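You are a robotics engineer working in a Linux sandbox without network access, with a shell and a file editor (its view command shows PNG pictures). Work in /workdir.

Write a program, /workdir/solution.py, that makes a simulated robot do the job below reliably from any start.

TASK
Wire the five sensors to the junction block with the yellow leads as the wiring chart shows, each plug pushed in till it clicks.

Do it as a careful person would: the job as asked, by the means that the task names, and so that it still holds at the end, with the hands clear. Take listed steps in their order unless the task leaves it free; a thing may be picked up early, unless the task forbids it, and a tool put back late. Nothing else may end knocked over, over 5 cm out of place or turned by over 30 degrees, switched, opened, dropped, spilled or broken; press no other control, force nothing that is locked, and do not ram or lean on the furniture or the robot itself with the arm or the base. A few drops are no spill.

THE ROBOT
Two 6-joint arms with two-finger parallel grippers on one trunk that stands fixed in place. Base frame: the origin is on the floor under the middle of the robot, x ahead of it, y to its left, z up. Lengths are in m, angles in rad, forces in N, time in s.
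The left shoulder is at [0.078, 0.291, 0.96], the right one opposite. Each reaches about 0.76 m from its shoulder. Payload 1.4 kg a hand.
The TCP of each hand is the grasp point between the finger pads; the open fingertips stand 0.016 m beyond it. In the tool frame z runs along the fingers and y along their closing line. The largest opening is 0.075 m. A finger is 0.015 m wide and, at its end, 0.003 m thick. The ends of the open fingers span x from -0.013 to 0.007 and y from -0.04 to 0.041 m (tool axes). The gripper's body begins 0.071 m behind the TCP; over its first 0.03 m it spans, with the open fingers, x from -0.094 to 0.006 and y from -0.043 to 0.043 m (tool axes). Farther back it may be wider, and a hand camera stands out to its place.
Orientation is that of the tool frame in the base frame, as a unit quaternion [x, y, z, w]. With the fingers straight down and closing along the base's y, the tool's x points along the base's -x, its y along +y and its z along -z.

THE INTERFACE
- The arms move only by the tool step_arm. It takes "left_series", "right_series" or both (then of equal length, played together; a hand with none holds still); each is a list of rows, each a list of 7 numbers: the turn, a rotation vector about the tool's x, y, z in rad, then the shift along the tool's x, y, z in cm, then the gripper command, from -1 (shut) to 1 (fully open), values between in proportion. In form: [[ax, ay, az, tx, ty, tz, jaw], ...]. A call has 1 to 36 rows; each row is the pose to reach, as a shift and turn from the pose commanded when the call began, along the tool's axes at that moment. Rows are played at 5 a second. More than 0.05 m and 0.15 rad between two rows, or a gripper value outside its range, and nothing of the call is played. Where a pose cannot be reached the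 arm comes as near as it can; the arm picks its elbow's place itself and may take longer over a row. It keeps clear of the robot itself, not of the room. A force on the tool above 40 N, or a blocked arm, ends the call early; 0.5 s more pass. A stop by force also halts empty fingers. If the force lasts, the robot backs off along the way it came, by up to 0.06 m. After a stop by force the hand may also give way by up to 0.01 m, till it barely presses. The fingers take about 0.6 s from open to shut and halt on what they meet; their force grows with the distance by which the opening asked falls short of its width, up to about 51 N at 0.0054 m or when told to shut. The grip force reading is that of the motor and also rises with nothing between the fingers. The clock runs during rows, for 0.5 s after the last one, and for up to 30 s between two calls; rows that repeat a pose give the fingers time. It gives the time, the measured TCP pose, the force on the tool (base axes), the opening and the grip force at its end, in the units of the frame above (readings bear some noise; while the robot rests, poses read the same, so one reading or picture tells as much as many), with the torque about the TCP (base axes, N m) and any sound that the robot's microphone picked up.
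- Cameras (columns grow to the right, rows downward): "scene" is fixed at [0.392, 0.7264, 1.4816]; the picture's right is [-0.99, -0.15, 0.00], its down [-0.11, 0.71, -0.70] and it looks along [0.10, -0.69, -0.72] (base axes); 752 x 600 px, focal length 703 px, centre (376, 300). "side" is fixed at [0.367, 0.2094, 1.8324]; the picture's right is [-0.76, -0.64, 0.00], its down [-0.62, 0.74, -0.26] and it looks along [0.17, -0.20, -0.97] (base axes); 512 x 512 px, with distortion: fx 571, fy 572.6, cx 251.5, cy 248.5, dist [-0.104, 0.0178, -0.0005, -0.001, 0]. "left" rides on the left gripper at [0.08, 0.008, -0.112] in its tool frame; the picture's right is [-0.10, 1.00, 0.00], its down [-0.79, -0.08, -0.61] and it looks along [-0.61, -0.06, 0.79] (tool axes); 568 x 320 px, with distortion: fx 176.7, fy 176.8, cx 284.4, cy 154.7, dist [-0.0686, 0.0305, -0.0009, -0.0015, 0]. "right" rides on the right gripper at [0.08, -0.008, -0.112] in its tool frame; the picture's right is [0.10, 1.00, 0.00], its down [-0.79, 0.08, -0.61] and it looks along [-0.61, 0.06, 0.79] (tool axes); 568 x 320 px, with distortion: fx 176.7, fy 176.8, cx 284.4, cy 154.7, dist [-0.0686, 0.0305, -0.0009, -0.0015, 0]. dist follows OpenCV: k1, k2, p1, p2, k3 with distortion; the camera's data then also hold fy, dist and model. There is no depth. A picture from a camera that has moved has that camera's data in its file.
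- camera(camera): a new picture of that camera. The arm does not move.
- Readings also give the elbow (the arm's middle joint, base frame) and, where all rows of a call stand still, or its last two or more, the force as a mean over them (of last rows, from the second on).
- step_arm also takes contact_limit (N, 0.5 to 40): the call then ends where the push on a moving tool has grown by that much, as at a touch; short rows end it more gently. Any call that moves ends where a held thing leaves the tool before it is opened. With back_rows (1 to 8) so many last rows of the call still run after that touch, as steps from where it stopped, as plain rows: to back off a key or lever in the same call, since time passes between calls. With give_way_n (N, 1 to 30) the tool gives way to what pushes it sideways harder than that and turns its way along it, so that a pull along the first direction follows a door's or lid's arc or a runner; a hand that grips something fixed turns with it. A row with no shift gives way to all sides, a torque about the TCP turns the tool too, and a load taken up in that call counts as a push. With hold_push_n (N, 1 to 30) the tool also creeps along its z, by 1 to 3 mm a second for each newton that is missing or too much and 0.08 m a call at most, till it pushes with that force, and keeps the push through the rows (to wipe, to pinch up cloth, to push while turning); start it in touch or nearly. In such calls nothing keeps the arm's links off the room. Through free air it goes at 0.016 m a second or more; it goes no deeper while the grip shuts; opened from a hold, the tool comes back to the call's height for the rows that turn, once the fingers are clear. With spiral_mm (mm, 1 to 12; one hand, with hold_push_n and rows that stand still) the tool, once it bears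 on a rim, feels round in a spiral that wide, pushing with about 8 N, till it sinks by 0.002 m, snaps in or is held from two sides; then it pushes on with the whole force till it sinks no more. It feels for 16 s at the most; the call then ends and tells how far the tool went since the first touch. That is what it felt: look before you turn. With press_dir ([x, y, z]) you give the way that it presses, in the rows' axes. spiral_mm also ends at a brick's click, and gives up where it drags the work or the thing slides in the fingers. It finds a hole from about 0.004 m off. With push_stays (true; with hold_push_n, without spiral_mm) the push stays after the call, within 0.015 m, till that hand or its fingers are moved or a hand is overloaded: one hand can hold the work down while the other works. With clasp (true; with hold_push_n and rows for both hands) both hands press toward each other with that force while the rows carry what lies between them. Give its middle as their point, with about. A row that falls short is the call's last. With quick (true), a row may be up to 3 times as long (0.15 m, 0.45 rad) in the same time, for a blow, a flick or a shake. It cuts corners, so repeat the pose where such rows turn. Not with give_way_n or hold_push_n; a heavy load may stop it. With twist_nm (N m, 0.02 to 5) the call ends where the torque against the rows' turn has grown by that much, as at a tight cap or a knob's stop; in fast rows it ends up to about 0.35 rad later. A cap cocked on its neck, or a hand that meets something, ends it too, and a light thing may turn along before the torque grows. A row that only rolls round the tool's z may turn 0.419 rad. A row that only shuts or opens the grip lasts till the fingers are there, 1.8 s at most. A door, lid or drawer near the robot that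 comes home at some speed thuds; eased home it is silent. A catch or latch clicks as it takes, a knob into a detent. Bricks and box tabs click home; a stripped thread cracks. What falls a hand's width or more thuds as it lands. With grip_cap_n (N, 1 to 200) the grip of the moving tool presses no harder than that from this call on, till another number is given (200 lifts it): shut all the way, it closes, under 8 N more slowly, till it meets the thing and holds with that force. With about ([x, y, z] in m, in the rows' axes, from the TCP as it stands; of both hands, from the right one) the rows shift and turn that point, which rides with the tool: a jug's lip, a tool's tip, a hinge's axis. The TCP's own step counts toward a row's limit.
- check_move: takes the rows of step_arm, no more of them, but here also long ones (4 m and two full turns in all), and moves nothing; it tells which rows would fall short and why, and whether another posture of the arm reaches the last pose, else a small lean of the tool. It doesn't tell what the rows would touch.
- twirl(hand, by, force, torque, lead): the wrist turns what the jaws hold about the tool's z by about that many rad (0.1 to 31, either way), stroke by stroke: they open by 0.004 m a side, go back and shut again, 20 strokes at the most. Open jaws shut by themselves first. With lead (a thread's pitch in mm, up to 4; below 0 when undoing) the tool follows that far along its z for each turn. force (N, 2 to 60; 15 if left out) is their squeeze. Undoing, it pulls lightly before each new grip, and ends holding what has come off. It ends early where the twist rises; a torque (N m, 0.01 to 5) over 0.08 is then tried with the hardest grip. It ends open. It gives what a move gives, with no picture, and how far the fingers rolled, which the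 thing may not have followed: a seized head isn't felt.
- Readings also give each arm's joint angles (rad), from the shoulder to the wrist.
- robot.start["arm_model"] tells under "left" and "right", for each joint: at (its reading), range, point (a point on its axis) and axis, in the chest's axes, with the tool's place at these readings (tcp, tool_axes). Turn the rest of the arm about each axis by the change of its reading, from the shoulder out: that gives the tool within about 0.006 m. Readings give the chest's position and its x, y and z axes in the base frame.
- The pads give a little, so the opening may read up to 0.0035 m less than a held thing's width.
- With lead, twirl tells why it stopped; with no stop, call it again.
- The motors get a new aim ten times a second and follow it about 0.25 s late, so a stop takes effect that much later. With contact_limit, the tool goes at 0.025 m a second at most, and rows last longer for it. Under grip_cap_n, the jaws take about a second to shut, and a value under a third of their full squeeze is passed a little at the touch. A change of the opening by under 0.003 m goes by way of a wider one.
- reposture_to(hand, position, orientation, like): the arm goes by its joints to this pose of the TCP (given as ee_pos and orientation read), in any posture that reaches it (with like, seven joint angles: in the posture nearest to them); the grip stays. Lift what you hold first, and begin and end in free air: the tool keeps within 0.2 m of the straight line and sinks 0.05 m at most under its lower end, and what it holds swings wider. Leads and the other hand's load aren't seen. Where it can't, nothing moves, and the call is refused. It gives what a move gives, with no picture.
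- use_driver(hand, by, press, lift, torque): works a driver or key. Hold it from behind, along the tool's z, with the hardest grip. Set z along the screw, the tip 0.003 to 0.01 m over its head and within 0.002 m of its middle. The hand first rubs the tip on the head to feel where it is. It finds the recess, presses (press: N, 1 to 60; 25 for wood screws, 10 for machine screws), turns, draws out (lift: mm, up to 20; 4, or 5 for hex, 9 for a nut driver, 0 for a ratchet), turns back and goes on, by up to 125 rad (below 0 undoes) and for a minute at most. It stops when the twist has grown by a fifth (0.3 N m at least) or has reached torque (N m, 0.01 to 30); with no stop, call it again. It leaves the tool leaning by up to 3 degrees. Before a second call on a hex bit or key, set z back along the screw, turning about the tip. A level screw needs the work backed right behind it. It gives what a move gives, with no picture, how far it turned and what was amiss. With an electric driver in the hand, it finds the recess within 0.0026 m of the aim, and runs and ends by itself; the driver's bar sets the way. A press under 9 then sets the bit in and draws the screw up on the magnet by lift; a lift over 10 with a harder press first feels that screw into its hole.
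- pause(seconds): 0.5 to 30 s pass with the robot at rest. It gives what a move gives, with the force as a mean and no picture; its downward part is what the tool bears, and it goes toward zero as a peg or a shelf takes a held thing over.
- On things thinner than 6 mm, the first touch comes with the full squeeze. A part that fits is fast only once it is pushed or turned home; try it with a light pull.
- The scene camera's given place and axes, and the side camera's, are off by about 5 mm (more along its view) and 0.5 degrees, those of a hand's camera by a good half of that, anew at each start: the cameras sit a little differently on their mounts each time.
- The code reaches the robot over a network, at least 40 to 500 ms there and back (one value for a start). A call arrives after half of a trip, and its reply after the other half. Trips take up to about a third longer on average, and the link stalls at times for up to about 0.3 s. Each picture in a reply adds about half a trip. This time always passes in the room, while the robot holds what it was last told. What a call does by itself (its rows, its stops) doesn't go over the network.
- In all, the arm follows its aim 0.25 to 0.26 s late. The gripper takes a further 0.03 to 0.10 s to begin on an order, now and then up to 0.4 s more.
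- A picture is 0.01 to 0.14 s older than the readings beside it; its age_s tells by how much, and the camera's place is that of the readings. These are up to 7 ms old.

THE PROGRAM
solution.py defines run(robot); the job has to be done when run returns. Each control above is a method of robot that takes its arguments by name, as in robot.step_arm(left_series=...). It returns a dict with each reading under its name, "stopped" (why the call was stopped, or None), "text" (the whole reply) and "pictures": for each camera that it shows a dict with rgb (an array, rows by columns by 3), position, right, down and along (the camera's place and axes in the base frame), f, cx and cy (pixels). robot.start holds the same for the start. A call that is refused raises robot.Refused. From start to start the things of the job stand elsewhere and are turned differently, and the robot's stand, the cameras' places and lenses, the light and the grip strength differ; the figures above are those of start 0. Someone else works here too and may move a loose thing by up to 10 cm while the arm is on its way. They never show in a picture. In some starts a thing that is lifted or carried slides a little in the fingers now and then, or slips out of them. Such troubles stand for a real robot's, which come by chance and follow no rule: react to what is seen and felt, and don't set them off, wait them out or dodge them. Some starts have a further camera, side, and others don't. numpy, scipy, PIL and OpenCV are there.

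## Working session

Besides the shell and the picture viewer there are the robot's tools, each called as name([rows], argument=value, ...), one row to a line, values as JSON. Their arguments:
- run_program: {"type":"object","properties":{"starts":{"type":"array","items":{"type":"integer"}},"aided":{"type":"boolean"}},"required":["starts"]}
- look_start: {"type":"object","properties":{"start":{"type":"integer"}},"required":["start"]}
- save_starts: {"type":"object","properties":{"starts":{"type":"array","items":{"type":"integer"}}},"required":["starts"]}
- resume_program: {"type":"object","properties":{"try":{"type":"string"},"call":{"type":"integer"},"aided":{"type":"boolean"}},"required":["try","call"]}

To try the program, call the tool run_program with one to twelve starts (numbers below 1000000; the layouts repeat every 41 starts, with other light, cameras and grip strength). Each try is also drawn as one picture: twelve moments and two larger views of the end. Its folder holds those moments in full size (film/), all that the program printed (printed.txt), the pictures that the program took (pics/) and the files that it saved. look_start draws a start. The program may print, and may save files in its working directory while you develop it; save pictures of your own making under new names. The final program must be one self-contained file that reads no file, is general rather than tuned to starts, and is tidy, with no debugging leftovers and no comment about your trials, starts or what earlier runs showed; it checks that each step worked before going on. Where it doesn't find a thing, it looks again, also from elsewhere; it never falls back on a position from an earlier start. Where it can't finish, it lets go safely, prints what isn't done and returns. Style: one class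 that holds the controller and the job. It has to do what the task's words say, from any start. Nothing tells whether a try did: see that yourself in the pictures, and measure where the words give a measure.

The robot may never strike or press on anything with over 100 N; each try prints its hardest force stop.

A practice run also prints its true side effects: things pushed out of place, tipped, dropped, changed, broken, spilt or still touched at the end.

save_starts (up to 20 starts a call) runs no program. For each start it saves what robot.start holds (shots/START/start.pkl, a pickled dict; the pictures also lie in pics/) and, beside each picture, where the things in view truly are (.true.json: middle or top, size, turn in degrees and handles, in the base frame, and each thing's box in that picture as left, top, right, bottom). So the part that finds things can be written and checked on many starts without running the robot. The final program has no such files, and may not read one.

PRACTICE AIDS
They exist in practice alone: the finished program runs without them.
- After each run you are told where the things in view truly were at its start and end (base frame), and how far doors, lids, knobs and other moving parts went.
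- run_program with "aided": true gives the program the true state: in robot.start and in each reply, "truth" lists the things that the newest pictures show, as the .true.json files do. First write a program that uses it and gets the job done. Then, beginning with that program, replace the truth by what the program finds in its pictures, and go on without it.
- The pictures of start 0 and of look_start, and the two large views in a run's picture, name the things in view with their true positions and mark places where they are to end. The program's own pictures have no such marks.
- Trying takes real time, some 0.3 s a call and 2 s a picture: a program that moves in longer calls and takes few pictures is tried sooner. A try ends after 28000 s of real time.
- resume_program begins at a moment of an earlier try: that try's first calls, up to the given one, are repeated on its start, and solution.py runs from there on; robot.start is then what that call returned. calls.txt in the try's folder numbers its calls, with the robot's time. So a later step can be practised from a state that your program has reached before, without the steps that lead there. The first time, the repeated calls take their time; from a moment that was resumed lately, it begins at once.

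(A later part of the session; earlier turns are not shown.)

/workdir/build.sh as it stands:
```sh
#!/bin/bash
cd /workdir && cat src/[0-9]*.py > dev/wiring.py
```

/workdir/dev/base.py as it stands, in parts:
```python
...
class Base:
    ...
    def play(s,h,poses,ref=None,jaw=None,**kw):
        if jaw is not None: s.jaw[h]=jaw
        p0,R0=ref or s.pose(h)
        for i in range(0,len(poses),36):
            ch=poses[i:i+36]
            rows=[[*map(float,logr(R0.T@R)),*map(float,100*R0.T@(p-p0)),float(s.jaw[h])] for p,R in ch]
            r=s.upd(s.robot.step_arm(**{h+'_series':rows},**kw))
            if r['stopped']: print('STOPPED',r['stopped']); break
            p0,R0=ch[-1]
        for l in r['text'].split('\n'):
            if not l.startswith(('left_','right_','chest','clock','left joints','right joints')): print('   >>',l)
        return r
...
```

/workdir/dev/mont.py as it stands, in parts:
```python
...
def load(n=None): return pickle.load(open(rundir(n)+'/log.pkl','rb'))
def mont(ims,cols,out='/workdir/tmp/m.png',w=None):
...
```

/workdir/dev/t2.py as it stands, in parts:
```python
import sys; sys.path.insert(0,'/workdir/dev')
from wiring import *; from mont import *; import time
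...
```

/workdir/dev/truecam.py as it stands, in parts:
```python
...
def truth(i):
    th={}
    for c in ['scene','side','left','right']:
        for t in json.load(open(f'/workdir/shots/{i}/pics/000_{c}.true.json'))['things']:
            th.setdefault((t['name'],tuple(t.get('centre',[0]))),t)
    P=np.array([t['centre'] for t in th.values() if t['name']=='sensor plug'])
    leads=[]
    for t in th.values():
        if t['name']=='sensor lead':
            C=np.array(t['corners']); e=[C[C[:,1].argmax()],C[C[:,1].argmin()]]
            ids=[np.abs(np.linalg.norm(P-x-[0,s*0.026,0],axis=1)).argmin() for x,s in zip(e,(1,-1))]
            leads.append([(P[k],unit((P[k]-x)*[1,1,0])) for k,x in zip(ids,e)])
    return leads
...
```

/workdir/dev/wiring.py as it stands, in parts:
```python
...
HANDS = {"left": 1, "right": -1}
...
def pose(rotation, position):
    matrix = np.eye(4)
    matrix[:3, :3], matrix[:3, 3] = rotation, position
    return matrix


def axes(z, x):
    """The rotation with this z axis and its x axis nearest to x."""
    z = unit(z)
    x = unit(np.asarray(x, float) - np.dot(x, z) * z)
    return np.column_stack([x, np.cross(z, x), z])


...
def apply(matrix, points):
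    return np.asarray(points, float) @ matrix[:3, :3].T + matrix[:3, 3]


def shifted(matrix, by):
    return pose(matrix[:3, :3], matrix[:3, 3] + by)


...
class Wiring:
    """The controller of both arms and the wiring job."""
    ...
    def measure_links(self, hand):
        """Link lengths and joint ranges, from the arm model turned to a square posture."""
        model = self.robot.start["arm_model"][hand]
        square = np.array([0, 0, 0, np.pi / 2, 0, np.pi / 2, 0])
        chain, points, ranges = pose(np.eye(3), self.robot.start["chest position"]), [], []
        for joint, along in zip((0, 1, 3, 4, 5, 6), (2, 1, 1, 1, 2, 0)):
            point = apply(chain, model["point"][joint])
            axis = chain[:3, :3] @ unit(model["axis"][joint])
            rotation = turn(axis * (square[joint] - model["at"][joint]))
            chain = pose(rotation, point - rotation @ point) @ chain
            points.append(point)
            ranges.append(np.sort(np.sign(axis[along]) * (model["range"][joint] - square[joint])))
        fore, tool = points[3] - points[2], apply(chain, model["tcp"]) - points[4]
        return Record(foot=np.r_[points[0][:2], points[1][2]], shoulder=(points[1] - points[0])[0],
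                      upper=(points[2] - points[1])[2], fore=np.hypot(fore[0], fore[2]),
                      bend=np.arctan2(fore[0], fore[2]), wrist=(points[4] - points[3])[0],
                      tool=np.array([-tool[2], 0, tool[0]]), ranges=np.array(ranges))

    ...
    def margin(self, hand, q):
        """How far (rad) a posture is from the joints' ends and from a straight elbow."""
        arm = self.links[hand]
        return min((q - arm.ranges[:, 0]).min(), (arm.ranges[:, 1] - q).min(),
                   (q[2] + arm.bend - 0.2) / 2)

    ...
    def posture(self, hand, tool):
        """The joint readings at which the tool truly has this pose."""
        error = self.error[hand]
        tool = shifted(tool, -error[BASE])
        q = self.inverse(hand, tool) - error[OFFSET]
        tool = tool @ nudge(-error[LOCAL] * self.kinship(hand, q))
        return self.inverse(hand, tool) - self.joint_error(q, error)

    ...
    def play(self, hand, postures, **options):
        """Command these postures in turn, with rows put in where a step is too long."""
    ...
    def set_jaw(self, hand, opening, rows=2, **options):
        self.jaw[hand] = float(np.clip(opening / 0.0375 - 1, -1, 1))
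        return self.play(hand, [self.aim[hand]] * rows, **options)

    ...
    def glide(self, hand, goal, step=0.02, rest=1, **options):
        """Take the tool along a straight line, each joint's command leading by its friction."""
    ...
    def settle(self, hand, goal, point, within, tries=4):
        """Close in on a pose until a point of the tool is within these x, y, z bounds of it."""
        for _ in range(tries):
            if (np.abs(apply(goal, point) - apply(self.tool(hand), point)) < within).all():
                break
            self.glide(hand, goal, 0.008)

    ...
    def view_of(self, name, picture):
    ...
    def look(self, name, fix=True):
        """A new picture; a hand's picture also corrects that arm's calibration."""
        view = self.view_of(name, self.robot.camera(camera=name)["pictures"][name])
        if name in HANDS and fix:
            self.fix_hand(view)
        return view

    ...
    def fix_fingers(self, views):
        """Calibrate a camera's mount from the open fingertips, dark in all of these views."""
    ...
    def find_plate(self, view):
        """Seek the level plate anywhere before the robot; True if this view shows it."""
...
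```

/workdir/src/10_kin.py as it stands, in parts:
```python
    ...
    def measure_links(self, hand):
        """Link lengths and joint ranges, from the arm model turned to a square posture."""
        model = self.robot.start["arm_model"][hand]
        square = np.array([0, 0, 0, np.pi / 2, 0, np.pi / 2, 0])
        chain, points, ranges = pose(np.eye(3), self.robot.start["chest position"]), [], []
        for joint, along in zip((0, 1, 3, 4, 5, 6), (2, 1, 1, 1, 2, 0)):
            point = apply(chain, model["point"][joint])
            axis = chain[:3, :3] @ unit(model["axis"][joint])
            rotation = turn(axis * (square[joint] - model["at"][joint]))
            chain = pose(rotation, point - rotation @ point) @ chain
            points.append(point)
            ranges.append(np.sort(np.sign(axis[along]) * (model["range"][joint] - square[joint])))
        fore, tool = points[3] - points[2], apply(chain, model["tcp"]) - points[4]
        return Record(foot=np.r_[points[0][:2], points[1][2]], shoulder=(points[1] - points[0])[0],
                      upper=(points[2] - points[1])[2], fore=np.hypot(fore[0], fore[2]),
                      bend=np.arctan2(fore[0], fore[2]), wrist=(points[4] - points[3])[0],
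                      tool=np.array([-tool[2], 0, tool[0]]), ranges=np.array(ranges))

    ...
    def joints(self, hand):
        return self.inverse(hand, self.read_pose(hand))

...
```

```bash
cd /workdir; cat > dev/lab.py <<'EOF'
import sys, pickle, os, time
sys.path.insert(0,'/workdir/dev')
from wiring import *
np.set_printoptions(precision=4,suppress=True,linewidth=170)
class Lab(Wiring):
    """development wrapper: logs, checkpoints"""
    def __init__(s,robot,state=None):
        s.out=open('out.txt','w',buffering=1); s.log=[]
        if state:
            s.__dict__.update(pickle.load(open(state,'rb'))); s.robot=robot
            s.reading.update({k:v for k,v in robot.start.items()})
        else: super().__init__(robot); s.calls=0
        outer=s
        class R:
            start=robot.start; Refused=robot.Refused
            def __getattr__(_,n):
                f=getattr(robot,n)
                def g(**kw):
                    outer.calls+=1; r=f(**kw)
                    if 'truth' in r: outer.truth=r['truth']
                    if n!='camera':
                        for l in r['text'].split('\n'):
                            if l.strip() and not l.startswith(('left_','right_','chest','clock','left joints','right joints')): outer.p('   >>',n,l)
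                    return r
                return g
        s.robot=R(); s.truth=robot.start.get('truth')
    def p(s,*a): print(f'[{s.calls} {s.reading["clock"]:.0f}s]',*a,file=s.out)
    def look(s,name,fix=True,tag=''):
        v=super().look(name,fix)
        s.log.append(dict(cam=name,tag=f'{s.calls} {tag}',pic=dict(rgb=v.rgb.astype(np.uint8)),view={k:x for k,x in v.__dict__.items() if k!='rgb'},plate=s.plate,truth=s.truth,
                     tool={h:s.tool(h) for h in HANDS},error={h:s.error[h].copy() for h in HANDS},r={k:x for k,x in s.reading.items() if k not in('pictures','arm_model','truth')}))
        return v
    def checkpoint(s,name=None):
        pickle.dump({k:({a:b for a,b in v.items() if a!='pictures'} if k=='reading' else v) for k,v in s.__dict__.items() if k not in('out','log','robot')},open(f'state_{s.calls}.pkl','wb')); s.p('CHECKPOINT',name)
    def save(s): pickle.dump(s.log,open('log.pkl','wb'))
    def tplugs(s): return [t for t in s.truth if t['name']=='sensor plug']
    def tnear(s,p):
        t=min(s.tplugs(),key=lambda t:np.linalg.norm(np.subtract(t['centre'],p))); return np.array(t['centre']),t['tilt'],t['yaw']
    def err(s,h,goal):
        t=s.tool(h); return np.round((t[:3,3]-goal[:3,3])*1000,1),np.round(np.degrees(Rotation.from_matrix(t[:3,:3]@goal[:3,:3].T).as_rotvec()),1)
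    def go(s,h,goal,**kw):
        q=s.posture(h,goal)
        if s.margin(h,q)<0: s.p('MARGIN',s.margin(h,q),q)
        return s.play(h,[q],**kw)
def guarded(f,state=None):
    def run(robot):
        w=Lab(robot,state)
        try: f(w)
        except Exception:
            import traceback; w.p(traceback.format_exc()); print(traceback.format_exc())
        w.save()
    return run
EOF
cat > solution.py <<'EOF'
import sys; sys.path.insert(0,'/workdir/dev')
from lab import *
def job(w):
    w.p(w.links['left'])
    views={h:[w.view_of(h,w.robot.start['pictures'][h])] for h in HANDS}
    for h,s in HANDS.items():
        w.go(h,pose(axes([0.3,0,-1],[-1,0,0]),[0.25,0.5*s,1.0]))
        views[h].append(w.look(h,False))
    v=w.look('scene'); w.p(w.find_plate(v),w.plate[:3,3]); T=w.tplugs()
    for h,s in (('right',-1),('left',1)):
        for k,(p,z,x) in enumerate((([0.0,0.12*s,0.12],[0.2,0,-1],[-1,0,0]),([0.02,0.1*s,0.08],[0.2,0.3*s,-1],[0,s,0]),([-0.0,0.1*s,0.09],[0.8,-0.3*s,-1],[-1,0,0]))):
            g=pose(axes(z,x),apply(w.plate,p)); w.go(h,g)
            e0=w.tool(h); v=w.look(h); views[h].append(v)
            w.p(h,k,v.fixed,np.round(v.support),'moved',w.err(h,e0),w.error[h]*1000)
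            if k==1: w.p('fingers',w.fix_fingers(views[h]),w.error[h]*1000)
        for d in ([0.02,0,0],[0,0.02,0],[0,0,-0.02],[-0.005,0,0],[0,-0.003,0],[0.001,0,0.002]):
            g=shifted(g,d); w.glide(h,g); w.p('glide',d,w.err(h,g)); w.settle(h,g,np.zeros(3),0.0007); w.p('  settle',w.err(h,g))
        if h=='right': w.go(h,pose(axes([0.3,0,-1],[-1,0,0]),[0.25,0.5*s,1.0]))
    c=np.array(min(T,key=lambda t:np.hypot(t['centre'][0]-0.5,t['centre'][1]-0.33))['centre']); w.p('plug',c)
    w.checkpoint()
    w.set_jaw(h,0.035)
    for dz in (0.1,0.05,0.025):
        g=pose(axes([0.15,0.45,-0.88],[0,1,0]),c+[0,0,dz]); w.go(h,g)
        e0=w.tool(h); v=w.look(h); w.p(v.fixed,np.round(v.support),'moved',w.err(h,e0),w.err(h,g))
    w.look('scene')
    w.checkpoint()
run=guarded(job)
EOF
```

```text
(no output)
```

run_program(starts=[0,5,8], aided=true)

```text
start 0: the program ran to its end; ended at 108 s after 80 calls; force stops 0; side effects: none; picture: runs/009_start0/film.png
truly, at the start (base frame, m): sensor lead middle [0.532, 0.096, 0.743]; sensor plug middle [0.506, 0.372, 0.747], turned -171.0 degrees; sensor plug middle [0.557, -0.18, 0.747], turned 17.0 degrees; sensor lead middle [0.594, -0.066, 0.743]; sensor plug middle [0.583, 0.2, 0.747], turned 19.0 degrees; sensor plug middle [0.59, -0.336, 0.747], turned 11.0 degrees; sensor lead middle [0.631, -0.052, 0.743]; sensor plug middle [0.63, 0.225, 0.747], turned 6.0 degrees; sensor plug middle [0.631, -0.33, 0.747], turned 4.0 degrees; sensor lead middle [0.575, 0.084, 0.744]; sensor plug middle [0.543, 0.359, 0.747], turned 1.0 degrees; sensor plug middle [0.611, -0.19, 0.747], turned -87.0 degrees; sensor lead middle [0.72, -0.034, 0.743]; sensor plug middle [0.751, 0.241, 0.747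], turned -5.0 degrees; sensor plug middle [0.69, -0.31, 0.747], turned -6.0 degrees; foot bush middle [0.447, -0.558, 0.755], turned 180.0 degrees
truly, at the end (base frame, m): sensor lead middle [0.532, 0.096, 0.743]; sensor plug middle [0.506, 0.372, 0.747], turned -171.0 degrees; sensor plug middle [0.557, -0.18, 0.747], turned 17.0 degrees; sensor lead middle [0.594, -0.066, 0.743]; sensor plug middle [0.583, 0.2, 0.747], turned 19.0 degrees; sensor plug middle [0.59, -0.336, 0.747], turned 11.0 degrees; sensor lead middle [0.631, -0.052, 0.743]; sensor plug middle [0.63, 0.225, 0.747], turned 6.0 degrees; sensor plug middle [0.631, -0.33, 0.747], turned 4.0 degrees; sensor lead middle [0.575, 0.084, 0.744]; sensor plug middle [0.543, 0.359, 0.747], turned 1.0 degrees; sensor plug middle [0.611, -0.19, 0.747], turned -87.0 degrees; sensor lead middle [0.72, -0.034, 0.743]; sensor plug middle [0.751, 0.241, 0.747], turned -5.0 degrees; sensor plug middle [0.69, -0.31, 0.747], turned -6.0 degrees; foot bush middle [0.447, -0.558, 0.755], turned 180.0 degrees

start 5: the program ran to its end; ended at 85 s after 69 calls; force stops 0; side effects: none; picture: runs/009_start5/film.png
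truly, at the start (base frame, m): sensor lead middle [0.48, 0.232, 0.743]; sensor plug middle [0.495, 0.509, 0.747], turned -2.0 degrees; sensor plug middle [0.465, -0.045, 0.747], turned -3.0 degrees; sensor lead middle [0.515, 0.144, 0.743]; sensor plug middle [0.527, 0.421, 0.747], turned -2.0 degrees; sensor plug middle [0.503, -0.133, 0.747], turned -2.0 degrees; sensor lead middle [0.585, 0.218, 0.743]; sensor plug middle [0.612, 0.494, 0.747], turned -3.0 degrees; sensor plug middle [0.558, -0.058, 0.747], turned -2.0 degrees; sensor lead middle [0.622, 0.093, 0.743]; sensor plug middle [0.623, 0.37, 0.747], turned 1.0 degrees; sensor plug middle [0.62, -0.185, 0.747], turned 0.0 degrees; sensor lead middle [0.55, 0.078, 0.743]; sensor plug middle [0.557, 0.355, 0.747], turned -1.0 degrees; sensor plug middle [0.544, -0.199, 0.747], turned -1.0 degrees; foot bush middle [0.397, -0.408, 0.755], turned 180.0 degrees
truly, at the end (base frame, m): sensor lead middle [0.48, 0.232, 0.743]; sensor plug middle [0.495, 0.509, 0.747], turned -2.0 degrees; sensor plug middle [0.465, -0.045, 0.747], turned -3.0 degrees; sensor lead middle [0.515, 0.144, 0.743]; sensor plug middle [0.527, 0.421, 0.747], turned -2.0 degrees; sensor plug middle [0.503, -0.133, 0.747], turned -2.0 degrees; sensor lead middle [0.585, 0.218, 0.743]; sensor plug middle [0.612, 0.494, 0.747], turned -3.0 degrees; sensor plug middle [0.558, -0.058, 0.747], turned -2.0 degrees; sensor lead middle [0.622, 0.093, 0.743]; sensor plug middle [0.623, 0.37, 0.747], turned 1.0 degrees; sensor plug middle [0.62, -0.185, 0.747], turned 0.0 degrees; sensor lead middle [0.55, 0.078, 0.743]; sensor plug middle [0.557, 0.355, 0.747], turned -1.0 degrees; sensor plug middle [0.544, -0.199, 0.747], turned -1.0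 degrees; guide bush middle [0.397, -0.498, 0.753], turned 180.0 degrees

start 8: the program ran to its end; ended at 75 s after 62 calls; force stops 0; side effects: none; picture: runs/009_start8/film.png
truly, at the start (base frame, m): sensor lead middle [0.386, 0.0, 0.743]; sensor plug middle [0.392, 0.278, 0.747], turned 0.0 degrees; sensor plug middle [0.38, -0.277, 0.747], turned -1.0 degrees; sensor lead middle [0.433, -0.026, 0.744]; sensor plug middle [0.446, 0.251, 0.747], turned -11.0 degrees; sensor plug middle [0.421, -0.302, 0.747], turned -14.0 degrees; sensor lead middle [0.426, -0.138, 0.743]; sensor plug middle [0.472, 0.133, 0.747], turned -7.0 degrees; sensor plug middle [0.387, -0.41, 0.747], turned -1.0 degrees; sensor lead middle [0.536, 0.059, 0.743]; sensor plug middle [0.569, 0.335, 0.747], turned -6.0 degrees; sensor plug middle [0.504, -0.216, 0.747], turned -6.0 degrees; sensor lead middle [0.578, -0.147, 0.743]; sensor plug middle [0.593, 0.13, 0.747], turned -2.0 degrees; sensor plug middle [0.562, -0.423, 0.747], turned -3.0 degrees; foot bush middle [0.297, -0.608, 0.755], turned 180.0 degrees
truly, at the end (base frame, m): sensor lead middle [0.386, 0.0, 0.743]; sensor plug middle [0.392, 0.278, 0.747], turned 0.0 degrees; sensor plug middle [0.38, -0.277, 0.747], turned -1.0 degrees; sensor lead middle [0.433, -0.026, 0.744]; sensor plug middle [0.446, 0.251, 0.747], turned -11.0 degrees; sensor plug middle [0.421, -0.302, 0.747], turned -14.0 degrees; sensor lead middle [0.426, -0.138, 0.743]; sensor plug middle [0.472, 0.133, 0.747], turned -7.0 degrees; sensor plug middle [0.387, -0.41, 0.747], turned -1.0 degrees; sensor lead middle [0.536, 0.059, 0.743]; sensor plug middle [0.569, 0.335, 0.747], turned -6.0 degrees; sensor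 plug middle [0.504, -0.216, 0.747], turned -6.0 degrees; sensor lead middle [0.578, -0.147, 0.743]; sensor plug middle [0.593, 0.13, 0.747], turned -2.0 degrees; sensor plug middle [0.562, -0.423, 0.747], turned -3.0 degrees; foot bush middle [0.297, -0.608, 0.755], turned 180.0 degrees
```

```bash
cd /workdir; cat runs/009_start0/out.txt | cut -c1-330; grep -v "^ " runs/009_start5/out.txt | cut -c1-140 | tail -n +2; python3 dev/mont.py 9_0 "[4,7,8,9,10,11]" 2
```

```text
[0 0s] namespace(foot=array([0.06  , 0.2999, 0.9599]), shoulder=np.float64(0.020036964873314966), upper=np.float64(0.26395525470558967), fore=np.float64(0.2523043596437987), bend=np.float64(1.3303511797932681), wrist=np.float64(0.07399483613781777), tool=array([0.0835, 0.    , 0.1664]), ranges=array([[-3.0194,  2.5831],
       [-1.5359,  2.0595],
       [-1.5359,  1.4835],
       [-1.5359,  1.5359],
       [-1.5359,  1.5359],
       [-2.0595,  2.0595]]))
[5 4s] True [ 0.4652 -0.0174  0.7717]
[7 12s] right 0 True [174. 190.] moved (array([  0.6, -10.2,  -1. ]), array([-1. ,  1.2,  3.1])) [  5.07    -4.133   -0.131    0.4823   1.7989   3.0638  16.1018   0.1593 -54.7902   0.5445  -0.0172   0.1541  -0.0009  -0.2895   0.1813   0.2249   0.7923   0.4662
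  -0.6911  -0.0493  -0.0417   0.0106  -0.0098   0.3084  -0.312 ]
[9 15s] right 1 True [ 71. 120.] moved (array([ 0.1, -3.5, -0.2]), array([-0.1,  0.2, -0. ])) [  6.1994  -7.2387   0.8946   0.8068   2.6444   4.0969  17.2161   0.8663 -52.7742   2.1738  -0.1916  -0.5034  -0.1546   2.0952  -0.2787   0.3504  -0.7025   2.3701
  -1.8379   0.1968   0.1792   0.1299  -0.0996  -0.1589  -1.0337]
[9 15s] fingers True [  6.7875  -7.0427  -0.0324  -0.098    0.92     4.8251  22.0657   2.0362 -52.5785   0.7209  -0.1196  -0.2974   0.9821   2.1022   0.3841   1.2229  -1.6355   2.738
  -2.6538   0.5623  -0.1024   0.1714   0.0672  -0.1134  -0.9785]
[11 20s] right 2 True [158. 176.] moved (array([-2.1,  0.6, -1.8]), array([-0.4, -0. ,  0.3])) [  5.3651  -4.2267   0.2229  -5.4209   0.6142  10.1628  17.08     2.6421 -59.9062  -2.0572  -2.0434   0.8898   2.2072   1.9789   0.4216   1.1062  -1.3641   3.7659
  -3.1271   0.8186   0.7049   0.0183  -0.1936   0.0901  -4.9371]
[12 21s] glide [0.02, 0, 0] (array([-1.4, -3.1,  1.6]), array([-0. ,  0.3, -0.1]))
[16 26s]   settle (array([ 0.3, -0.8, -0. ]), array([ 0.3,  0.1, -0. ]))
[17 27s] glide [0, 0.02, 0] (array([-0.3, -0. ,  0.8]), array([ 0.1,  0.1, -0.1]))
[21 32s]   settle (array([-1.8, -0.5, -1.6]), array([-0.3,  0.1, -0. ]))
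[22 33s] glide [0, 0, -0.02] (array([ 1.4, -0.2,  3.2]), array([ 0.2, -0.3, -0.1]))
[25 36s]   settle (array([0. , 0.6, 0.1]), array([-0.,  0.,  0.]))
[26 38s] glide [-0.005, 0, 0] (array([1.9, 0.1, 1.6]), array([-0.3, -0.2, -0.2]))
[30 42s]   settle (array([-2.2, -0.5, -2.3]), array([-0.1,  0.5,  0.2]))
[31 43s] glide [0, -0.003, 0] (array([-0.5, -0.2, -1.9]), array([-0.2,  0.2,  0.1]))
[34 47s]   settle (array([ 0.1, -0.1,  0.2]), array([0.2, 0.2, 0. ]))
[35 48s] glide [0.001, 0, 0.002] (array([-1.7,  0.2, -1.4]), array([-0.3,  0.2, -0. ]))
[36 49s]   settle (array([-0.1, -0.2,  0.1]), array([-0.1, -0.1,  0.1]))
[39 57s] left 0 True [201. 214.] moved (array([-0.3, -6.1, -2.1]), array([-0.1, -0.6,  0.3])) [-2.307  -4.0507 -1.9746 -2.6982 -0.1715 -0.8925 -8.9851  4.5465 -7.7359 -0.0618  0.0029 -0.0795  0.0303 -0.2681 -0.1679 -0.007  -0.4144  0.1934  0.2506  0.026  -0.0406
  0.0155 -0.1357 -0.1903 -0.0119]
[39 57s] MARGIN -0.10772107515051468 [-0.7017  1.3826 -1.3458  1.5859  0.3391  0.8384]
[41 60s] left 1 True [ 81. 126.] moved (array([ 1.5,  0.7, -2.5]), array([-0. ,  0.3,  0.3])) [-1.6749 -5.1261 -1.2401  1.8646  0.2335 -1.5221 -9.8627  0.6382 -5.9843  4.9596  0.0323  0.748  -0.355  -0.5052 -0.6715 -0.3035  0.5202  0.9147  1.0855 -0.0308  0.1146
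  0.6938  0.3066  0.4726 -2.2836]
[41 60s] fingers True [ -3.9363  -7.837    0.4468   9.6829  -2.8907  -0.1144 -11.309    0.2549   2.0431   2.2869  -0.0231   2.9768  -1.4203  -2.3998  -2.3405   2.6447   2.8372   0.7992
   2.0801  -0.9783   0.5984   0.57     0.0612   0.1636  -2.696 ]
[43 65s] left 2 True [164. 186.] moved (array([-2.3,  1. , -1.6]), array([ 0.4, -0. , -0.4])) [ -5.5116  -9.564    1.3065  14.1676  -2.4356   6.5817 -18.4606  -0.9208   9.4186  -0.2412  -2.2136   4.8634  -0.8496  -2.2178  -2.2022   2.5648   3.7006  -0.4975
   2.1216   0.4951   0.1129  -0.1125   1.3272   0.4072   5.68  ]
[44 67s] glide [0.02, 0, 0] (array([-2.5,  1. , -0.9]), array([-0.2,  0.2,  0.1]))
[48 71s]   settle (array([ 0.1,  0.1, -0.4]), array([-0.1,  0. , -0.3]))
[49 72s] glide [0, 0.02, 0] (array([1.8, 1. , 0.1]), array([ 0. , -0.2,  0. ]))
[53 77s]   settle (array([0.4, 0.3, 0.2]), array([-0.1,  0. ,  0.4]))
[54 78s] glide [0, 0, -0.02] (array([-1.9,  0.5, -0.8]), array([ 0.2,  0.4, -0. ]))
[57 82s]   settle (array([ 0.5, -0.5,  0.1]), array([-0.4, -0. , -0.2]))
[58 83s] glide [-0.005, 0, 0] (array([ 0.5, -0.4, -3.4]), array([0.1, 0.5, 0.1]))
[62 87s]   settle (array([-0.9, -0.5, -1.4]), array([-0.1,  0.2, -0.2]))
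[63 88s] glide [0, -0.003, 0] (array([-1.7,  0.1, -1.6]), array([0.2, 0.1, 0.2]))
[67 93s]   settle (array([-2.4,  0.2, -1.8]), array([0.2, 0.6, 0.2]))
[68 94s] glide [0.001, 0, 0.002] (array([-1.2,  0.8, -1.7]), array([ 0. ,  0.4, -0.1]))
[72 99s]   settle (array([-1. ,  1.3, -1.7]), array([0.2, 0.2, 0.1]))
[72 99s] plug [0.506 0.372 0.747]
[72 99s] CHECKPOINT None
[75 104s] False [ 0. 63.] moved (array([-0., -0., -0.]), array([-0., -0.,  0.])) (array([ 0. , -3.8,  1.4]), array([-0.7, -1. ,  0. ]))
[77 106s] False [ 8. 57.] moved (array([-0., -0., -0.]), array([-0., -0.,  0.])) (array([ 4.3, -3.2,  4.5]), array([-0.6, -0.9,  0. ]))
[79 107s] True [20. 48.] moved (array([ 3.9, -3.4,  0.7]), array([-0.1,  0.4, -0.2])) (array([ 8.7, -6.2, 10.5]), array([-0.5, -0.6, -0.3]))
[80 107s] CHECKPOINT None
[5 3s] True [0.419  0.1373 0.7759]
[5 3s] MARGIN -0.11627071571815187 [ 0.6618  1.2161 -1.363   1.5613 -0.1208  0.6523]
[7 10s] right 0 True [175. 194.] moved (array([ 5.6, -2.4,  4. ]), array([ 1.5, -0.2, -0.3])) [  2.9433  -5.8948   1.8936  -4.2744  -1.8289 
[7 10s] MARGIN -0.3852210930908486 [ 0.9368  1.6697 -1.8804  1.9211 -0.3422 -0.5945]
[9 14s] right 1 True [ 67. 110.] moved (array([-2.7,  2.5, -2.7]), array([ 0.3,  0.5, -0.2])) [ -0.4036  -2.7773  -0.1885  -9.093   -1.5569 
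[9 14s] fingers True [ 0.1317 -2.6161 -1.8942 -9.5122 -4.7394 -9.098   0.7992 24.7316 -2.6807 -2.7201  0.7741  3.6292 -0.844  -0.4407  2.388
[11 17s] right 2 True [146. 172.] moved (array([-3.8, -1.1, -0.4]), array([-0.3,  0.1,  0.5])) [ -0.3532  -3.0585   0.6752  -8.0343  -4.7778
[12 19s] glide [0.02, 0, 0] (array([ 0.2, -0.3, -0.2]), array([-0.2,  0.3,  0.1]))
[12 19s]   settle (array([ 0.2, -0.3, -0.2]), array([-0.2,  0.3,  0.1]))
[13 20s] glide [0, 0.02, 0] (array([-0.4, -0.4, -1.7]), array([-0.1,  0.1, -0. ]))
[14 21s]   settle (array([-0.4, -0.1,  0.2]), array([-0. ,  0.1, -0.2]))
[15 22s] glide [0, 0, -0.02] (array([-2.1, -0.1, -0. ]), array([-0.1,  0.2, -0. ]))
[19 26s]   settle (array([ 1.1, -0.3,  1.9]), array([ 0.3, -0.3, -0.1]))
[20 27s] glide [-0.005, 0, 0] (array([ 0.6, -0. , -1.1]), array([-0. ,  0. , -0.2]))
[24 31s]   settle (array([-0.3, -0.5, -0.5]), array([-0.2,  0.1, -0.2]))
[25 32s] glide [0, -0.003, 0] (array([0.7, 1.4, 1.8]), array([ 0.1, -0.2,  0. ]))
[29 36s]   settle (array([-1.3,  1.1,  0.7]), array([-0. ,  0.2, -0.1]))
[30 37s] glide [0.001, 0, 0.002] (array([-0.2,  0.6, -0.2]), array([0.1, 0.1, 0.2]))
[30 37s]   settle (array([-0.2,  0.6, -0.2]), array([0.1, 0.1, 0.2]))
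[33 45s] left 0 True [199. 222.] moved (array([ 6. , -2.4,  1.6]), array([-1.3, -0.8,  1.6])) [  2.0508   2.0753   0.8998   2.7934  -1.0282 
[35 48s] left 1 True [ 87. 126.] moved (array([ 0.4,  0.5, -0.5]), array([ 0. , -0. ,  0.1])) [  2.3097   2.1173   0.3711   3.7856  -1.4015 
[35 48s] fingers True [ -0.1234   0.2961   3.9021   9.4809  -3.6008  -9.4596  -5.8755 -16.7273 -22.1741  -0.3164   1.5439   1.1339  -0.203  
[37 52s] left 2 True [160. 186.] moved (array([-2.8, -0.3, -1.5]), array([ 0. ,  0.3, -0.2])) [ -0.3969   0.1056   4.9284   9.4754  -4.4785 
[38 54s] glide [0.02, 0, 0] (array([-1.6, -1. , -0.7]), array([-0.1,  0.2, -0.1]))
[41 57s]   settle (array([-0.2, -0.2, -0.7]), array([-0. ,  0.1,  0.1]))
[42 58s] glide [0, 0.02, 0] (array([-2.1, -0.9, -1.9]), array([ 0. ,  0.7, -0.1]))
[46 62s]   settle (array([-2. ,  0.5, -0.6]), array([-0.1,  0.3, -0.1]))
[47 63s] glide [0, 0, -0.02] (array([ 1. , -0.3, -0.6]), array([-0. , -0.1,  0.1]))
[51 67s]   settle (array([-2.8, -0.7, -2.1]), array([0. , 0.4, 0. ]))
[52 68s] glide [-0.005, 0, 0] (array([-0.1,  0.8, -1.1]), array([ 0.2, -0.2, -0.2]))
[53 69s]   settle (array([-0.6, -0.3,  0.4]), array([-0.3, -0.1, -0.1]))
[54 70s] glide [0, -0.003, 0] (array([-0.6,  1.1, -0.4]), array([-0. ,  0.1,  0.2]))
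[58 74s]   settle (array([-2.1, -0.8, -1. ]), array([-0.2,  0.7,  0.2]))
[59 75s] glide [0.001, 0, 0.002] (array([-0.2,  1.1, -1.3]), array([ 0. , -0.1, -0. ]))
[61 77s]   settle (array([-0.3, -0.7, -0.6]), array([-0.1,  0.1, -0.3]))
[61 77s] plug [0.557 0.355 0.747]
[61 77s] CHECKPOINT None
[64 82s] True [121. 141.] moved (array([ 2.1, -2.2, -1.9]), array([-0.2,  0.1, -0. ])) (array([ 0.8, -0.7,  1.2]), array([-0.8, -0.4,  0.7])
[66 83s] True [ 99. 110.] moved (array([-0.1, -0.2, -1.4]), array([ 0.1,  0.3, -0.1])) (array([ 1.7, -1.3,  5.9]), array([-0.6, -0.5,  0.4])
[68 85s] True [49. 56.] moved (array([-0.1,  0.2, -0.5]), array([0. , 0.1, 0. ])) (array([ 0.6, -1.1,  4.6]), array([-0.5, -0.6,  0.4]))
[69 85s] CHECKPOINT None
```

View /workdir/tmp/m.png

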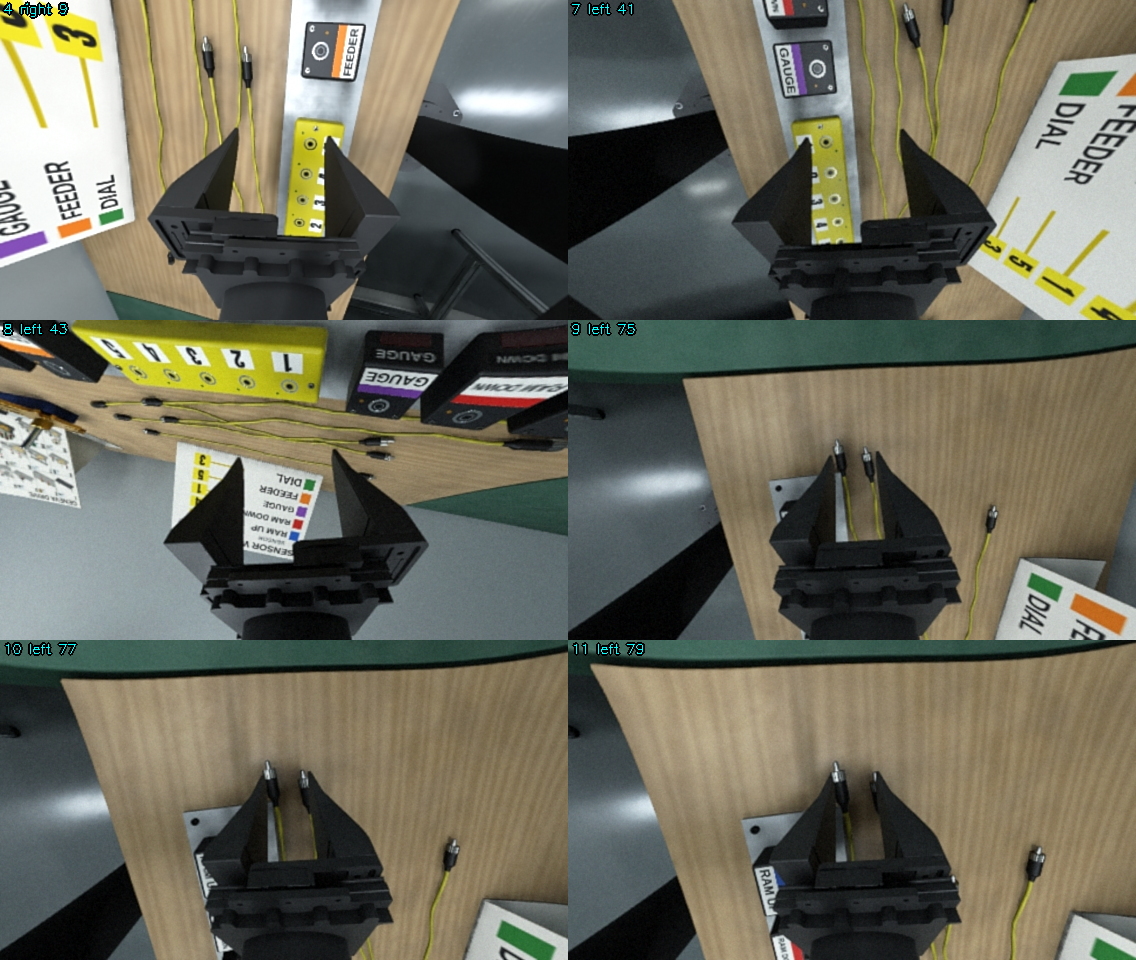

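```bash
cd /workdir; python3 - <<'EOF'
import re
s=open('src/10_kin.py').read()
s=s.replace('''fore, tool = points[3] - points[2], apply(chain, model["tcp"]) - points[4]''','''fore, tcp = points[3] - points[2], apply(chain, model["tcp"])''')
s=s.replace('''tool=np.array([-tool[2], 0, tool[0]]), ranges=np.array(ranges))''','''tool=np.array([points[5][2] - tcp[2], 0, tcp[0] - points[4][0]]),
                      ranges=np.array(ranges))''')
open('src/10_kin.py','w').write(s)
EOF
./build.sh; python3 - <<'EOF'
import sys; sys.path.insert(0,'/workdir/dev')
from wiring import *; from mont import *
np.set_printoptions(precision=4,suppress=True,linewidth=170)
d=pickle.load(open('/workdir/shots/0/start.pkl','rb')); w=Wiring(Record(start=d)); print(w.links['left'].tool)
for l in load('9_0')[:12]:
    w.reading=l['r']; h=l['cam']
    if h in HANDS: print(w.joints(h),np.array(l['r'][h+'_joint angles'])[[0,1,3,4,5,6]]-[0,0,np.pi/2,0,np.pi/2,0])
EOF
```

```text
[0.0439 0.     0.1664]
[ 0.819  -0.0416  0.2128  1.2242 -0.2026  0.7911] [-0.819  -0.042   0.2132  1.225  -0.2028 -0.791 ]
[-0.8204 -0.0423  0.2029  1.2228  0.2053 -0.799 ] [-0.819  -0.042   0.2022  1.223  -0.2028 -0.799 ]
[ 0.3721  0.6493 -0.2945  1.0335 -0.0616  0.3605] [ 0.372   0.649  -0.2948  1.033   0.0632  0.36  ]
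[ 0.6153  0.9021 -0.4682  1.1068 -0.3406 -0.8602] [ 0.616   0.902  -0.4678  1.107   0.3402 -0.86  ]
[ 0.4202  0.3415  0.4777  0.0448 -0.0493  0.5451] [0.421  0.342  0.4802 0.042  0.0492 0.545 ]
[-0.4429  0.7038 -0.3787  1.0779  0.0717 -0.4288] [ 0.443   0.703  -0.3788  1.079   0.0712  0.431 ]
[-0.6416  1.0231 -0.7028  1.2658  0.328   0.8937] [ 0.642   1.026  -0.7088  1.269   0.3282 -0.892 ]
[-0.4597  0.3976  0.4151  0.0882  0.0596 -0.5216] [0.459  0.398  0.4132 0.087  0.0592 0.522 ]
[-0.0956  0.7123 -0.0168  0.7429  0.4715  1.4691] [ 0.096   0.712  -0.0178  0.742   0.4712 -1.47  ]
[-0.0937  0.819   0.0021  0.6179  0.4725  1.471 ] [ 0.094   0.819   0.0022  0.618   0.4712 -1.471 ]
[-0.0942  0.8647  0.0112  0.5617  0.477   1.4725] [ 0.094   0.866   0.0092  0.562   0.4762 -1.471 ]
```

```bash
cd /workdir; python3 - <<'EOF'
import sys; sys.path.insert(0,'/workdir/dev')
from mont import *
ims=[]
for r in ('9_0','9_5','9_8'):
    L=load(r)
    for i in (9,10,11): ims.append(cv2.resize(L[i]['pic']['rgb'][105:205,235:345],None,fx=4,fy=4,interpolation=cv2.INTER_CUBIC))
mont(ims,3)
EOF
```

```text
(no output)
```

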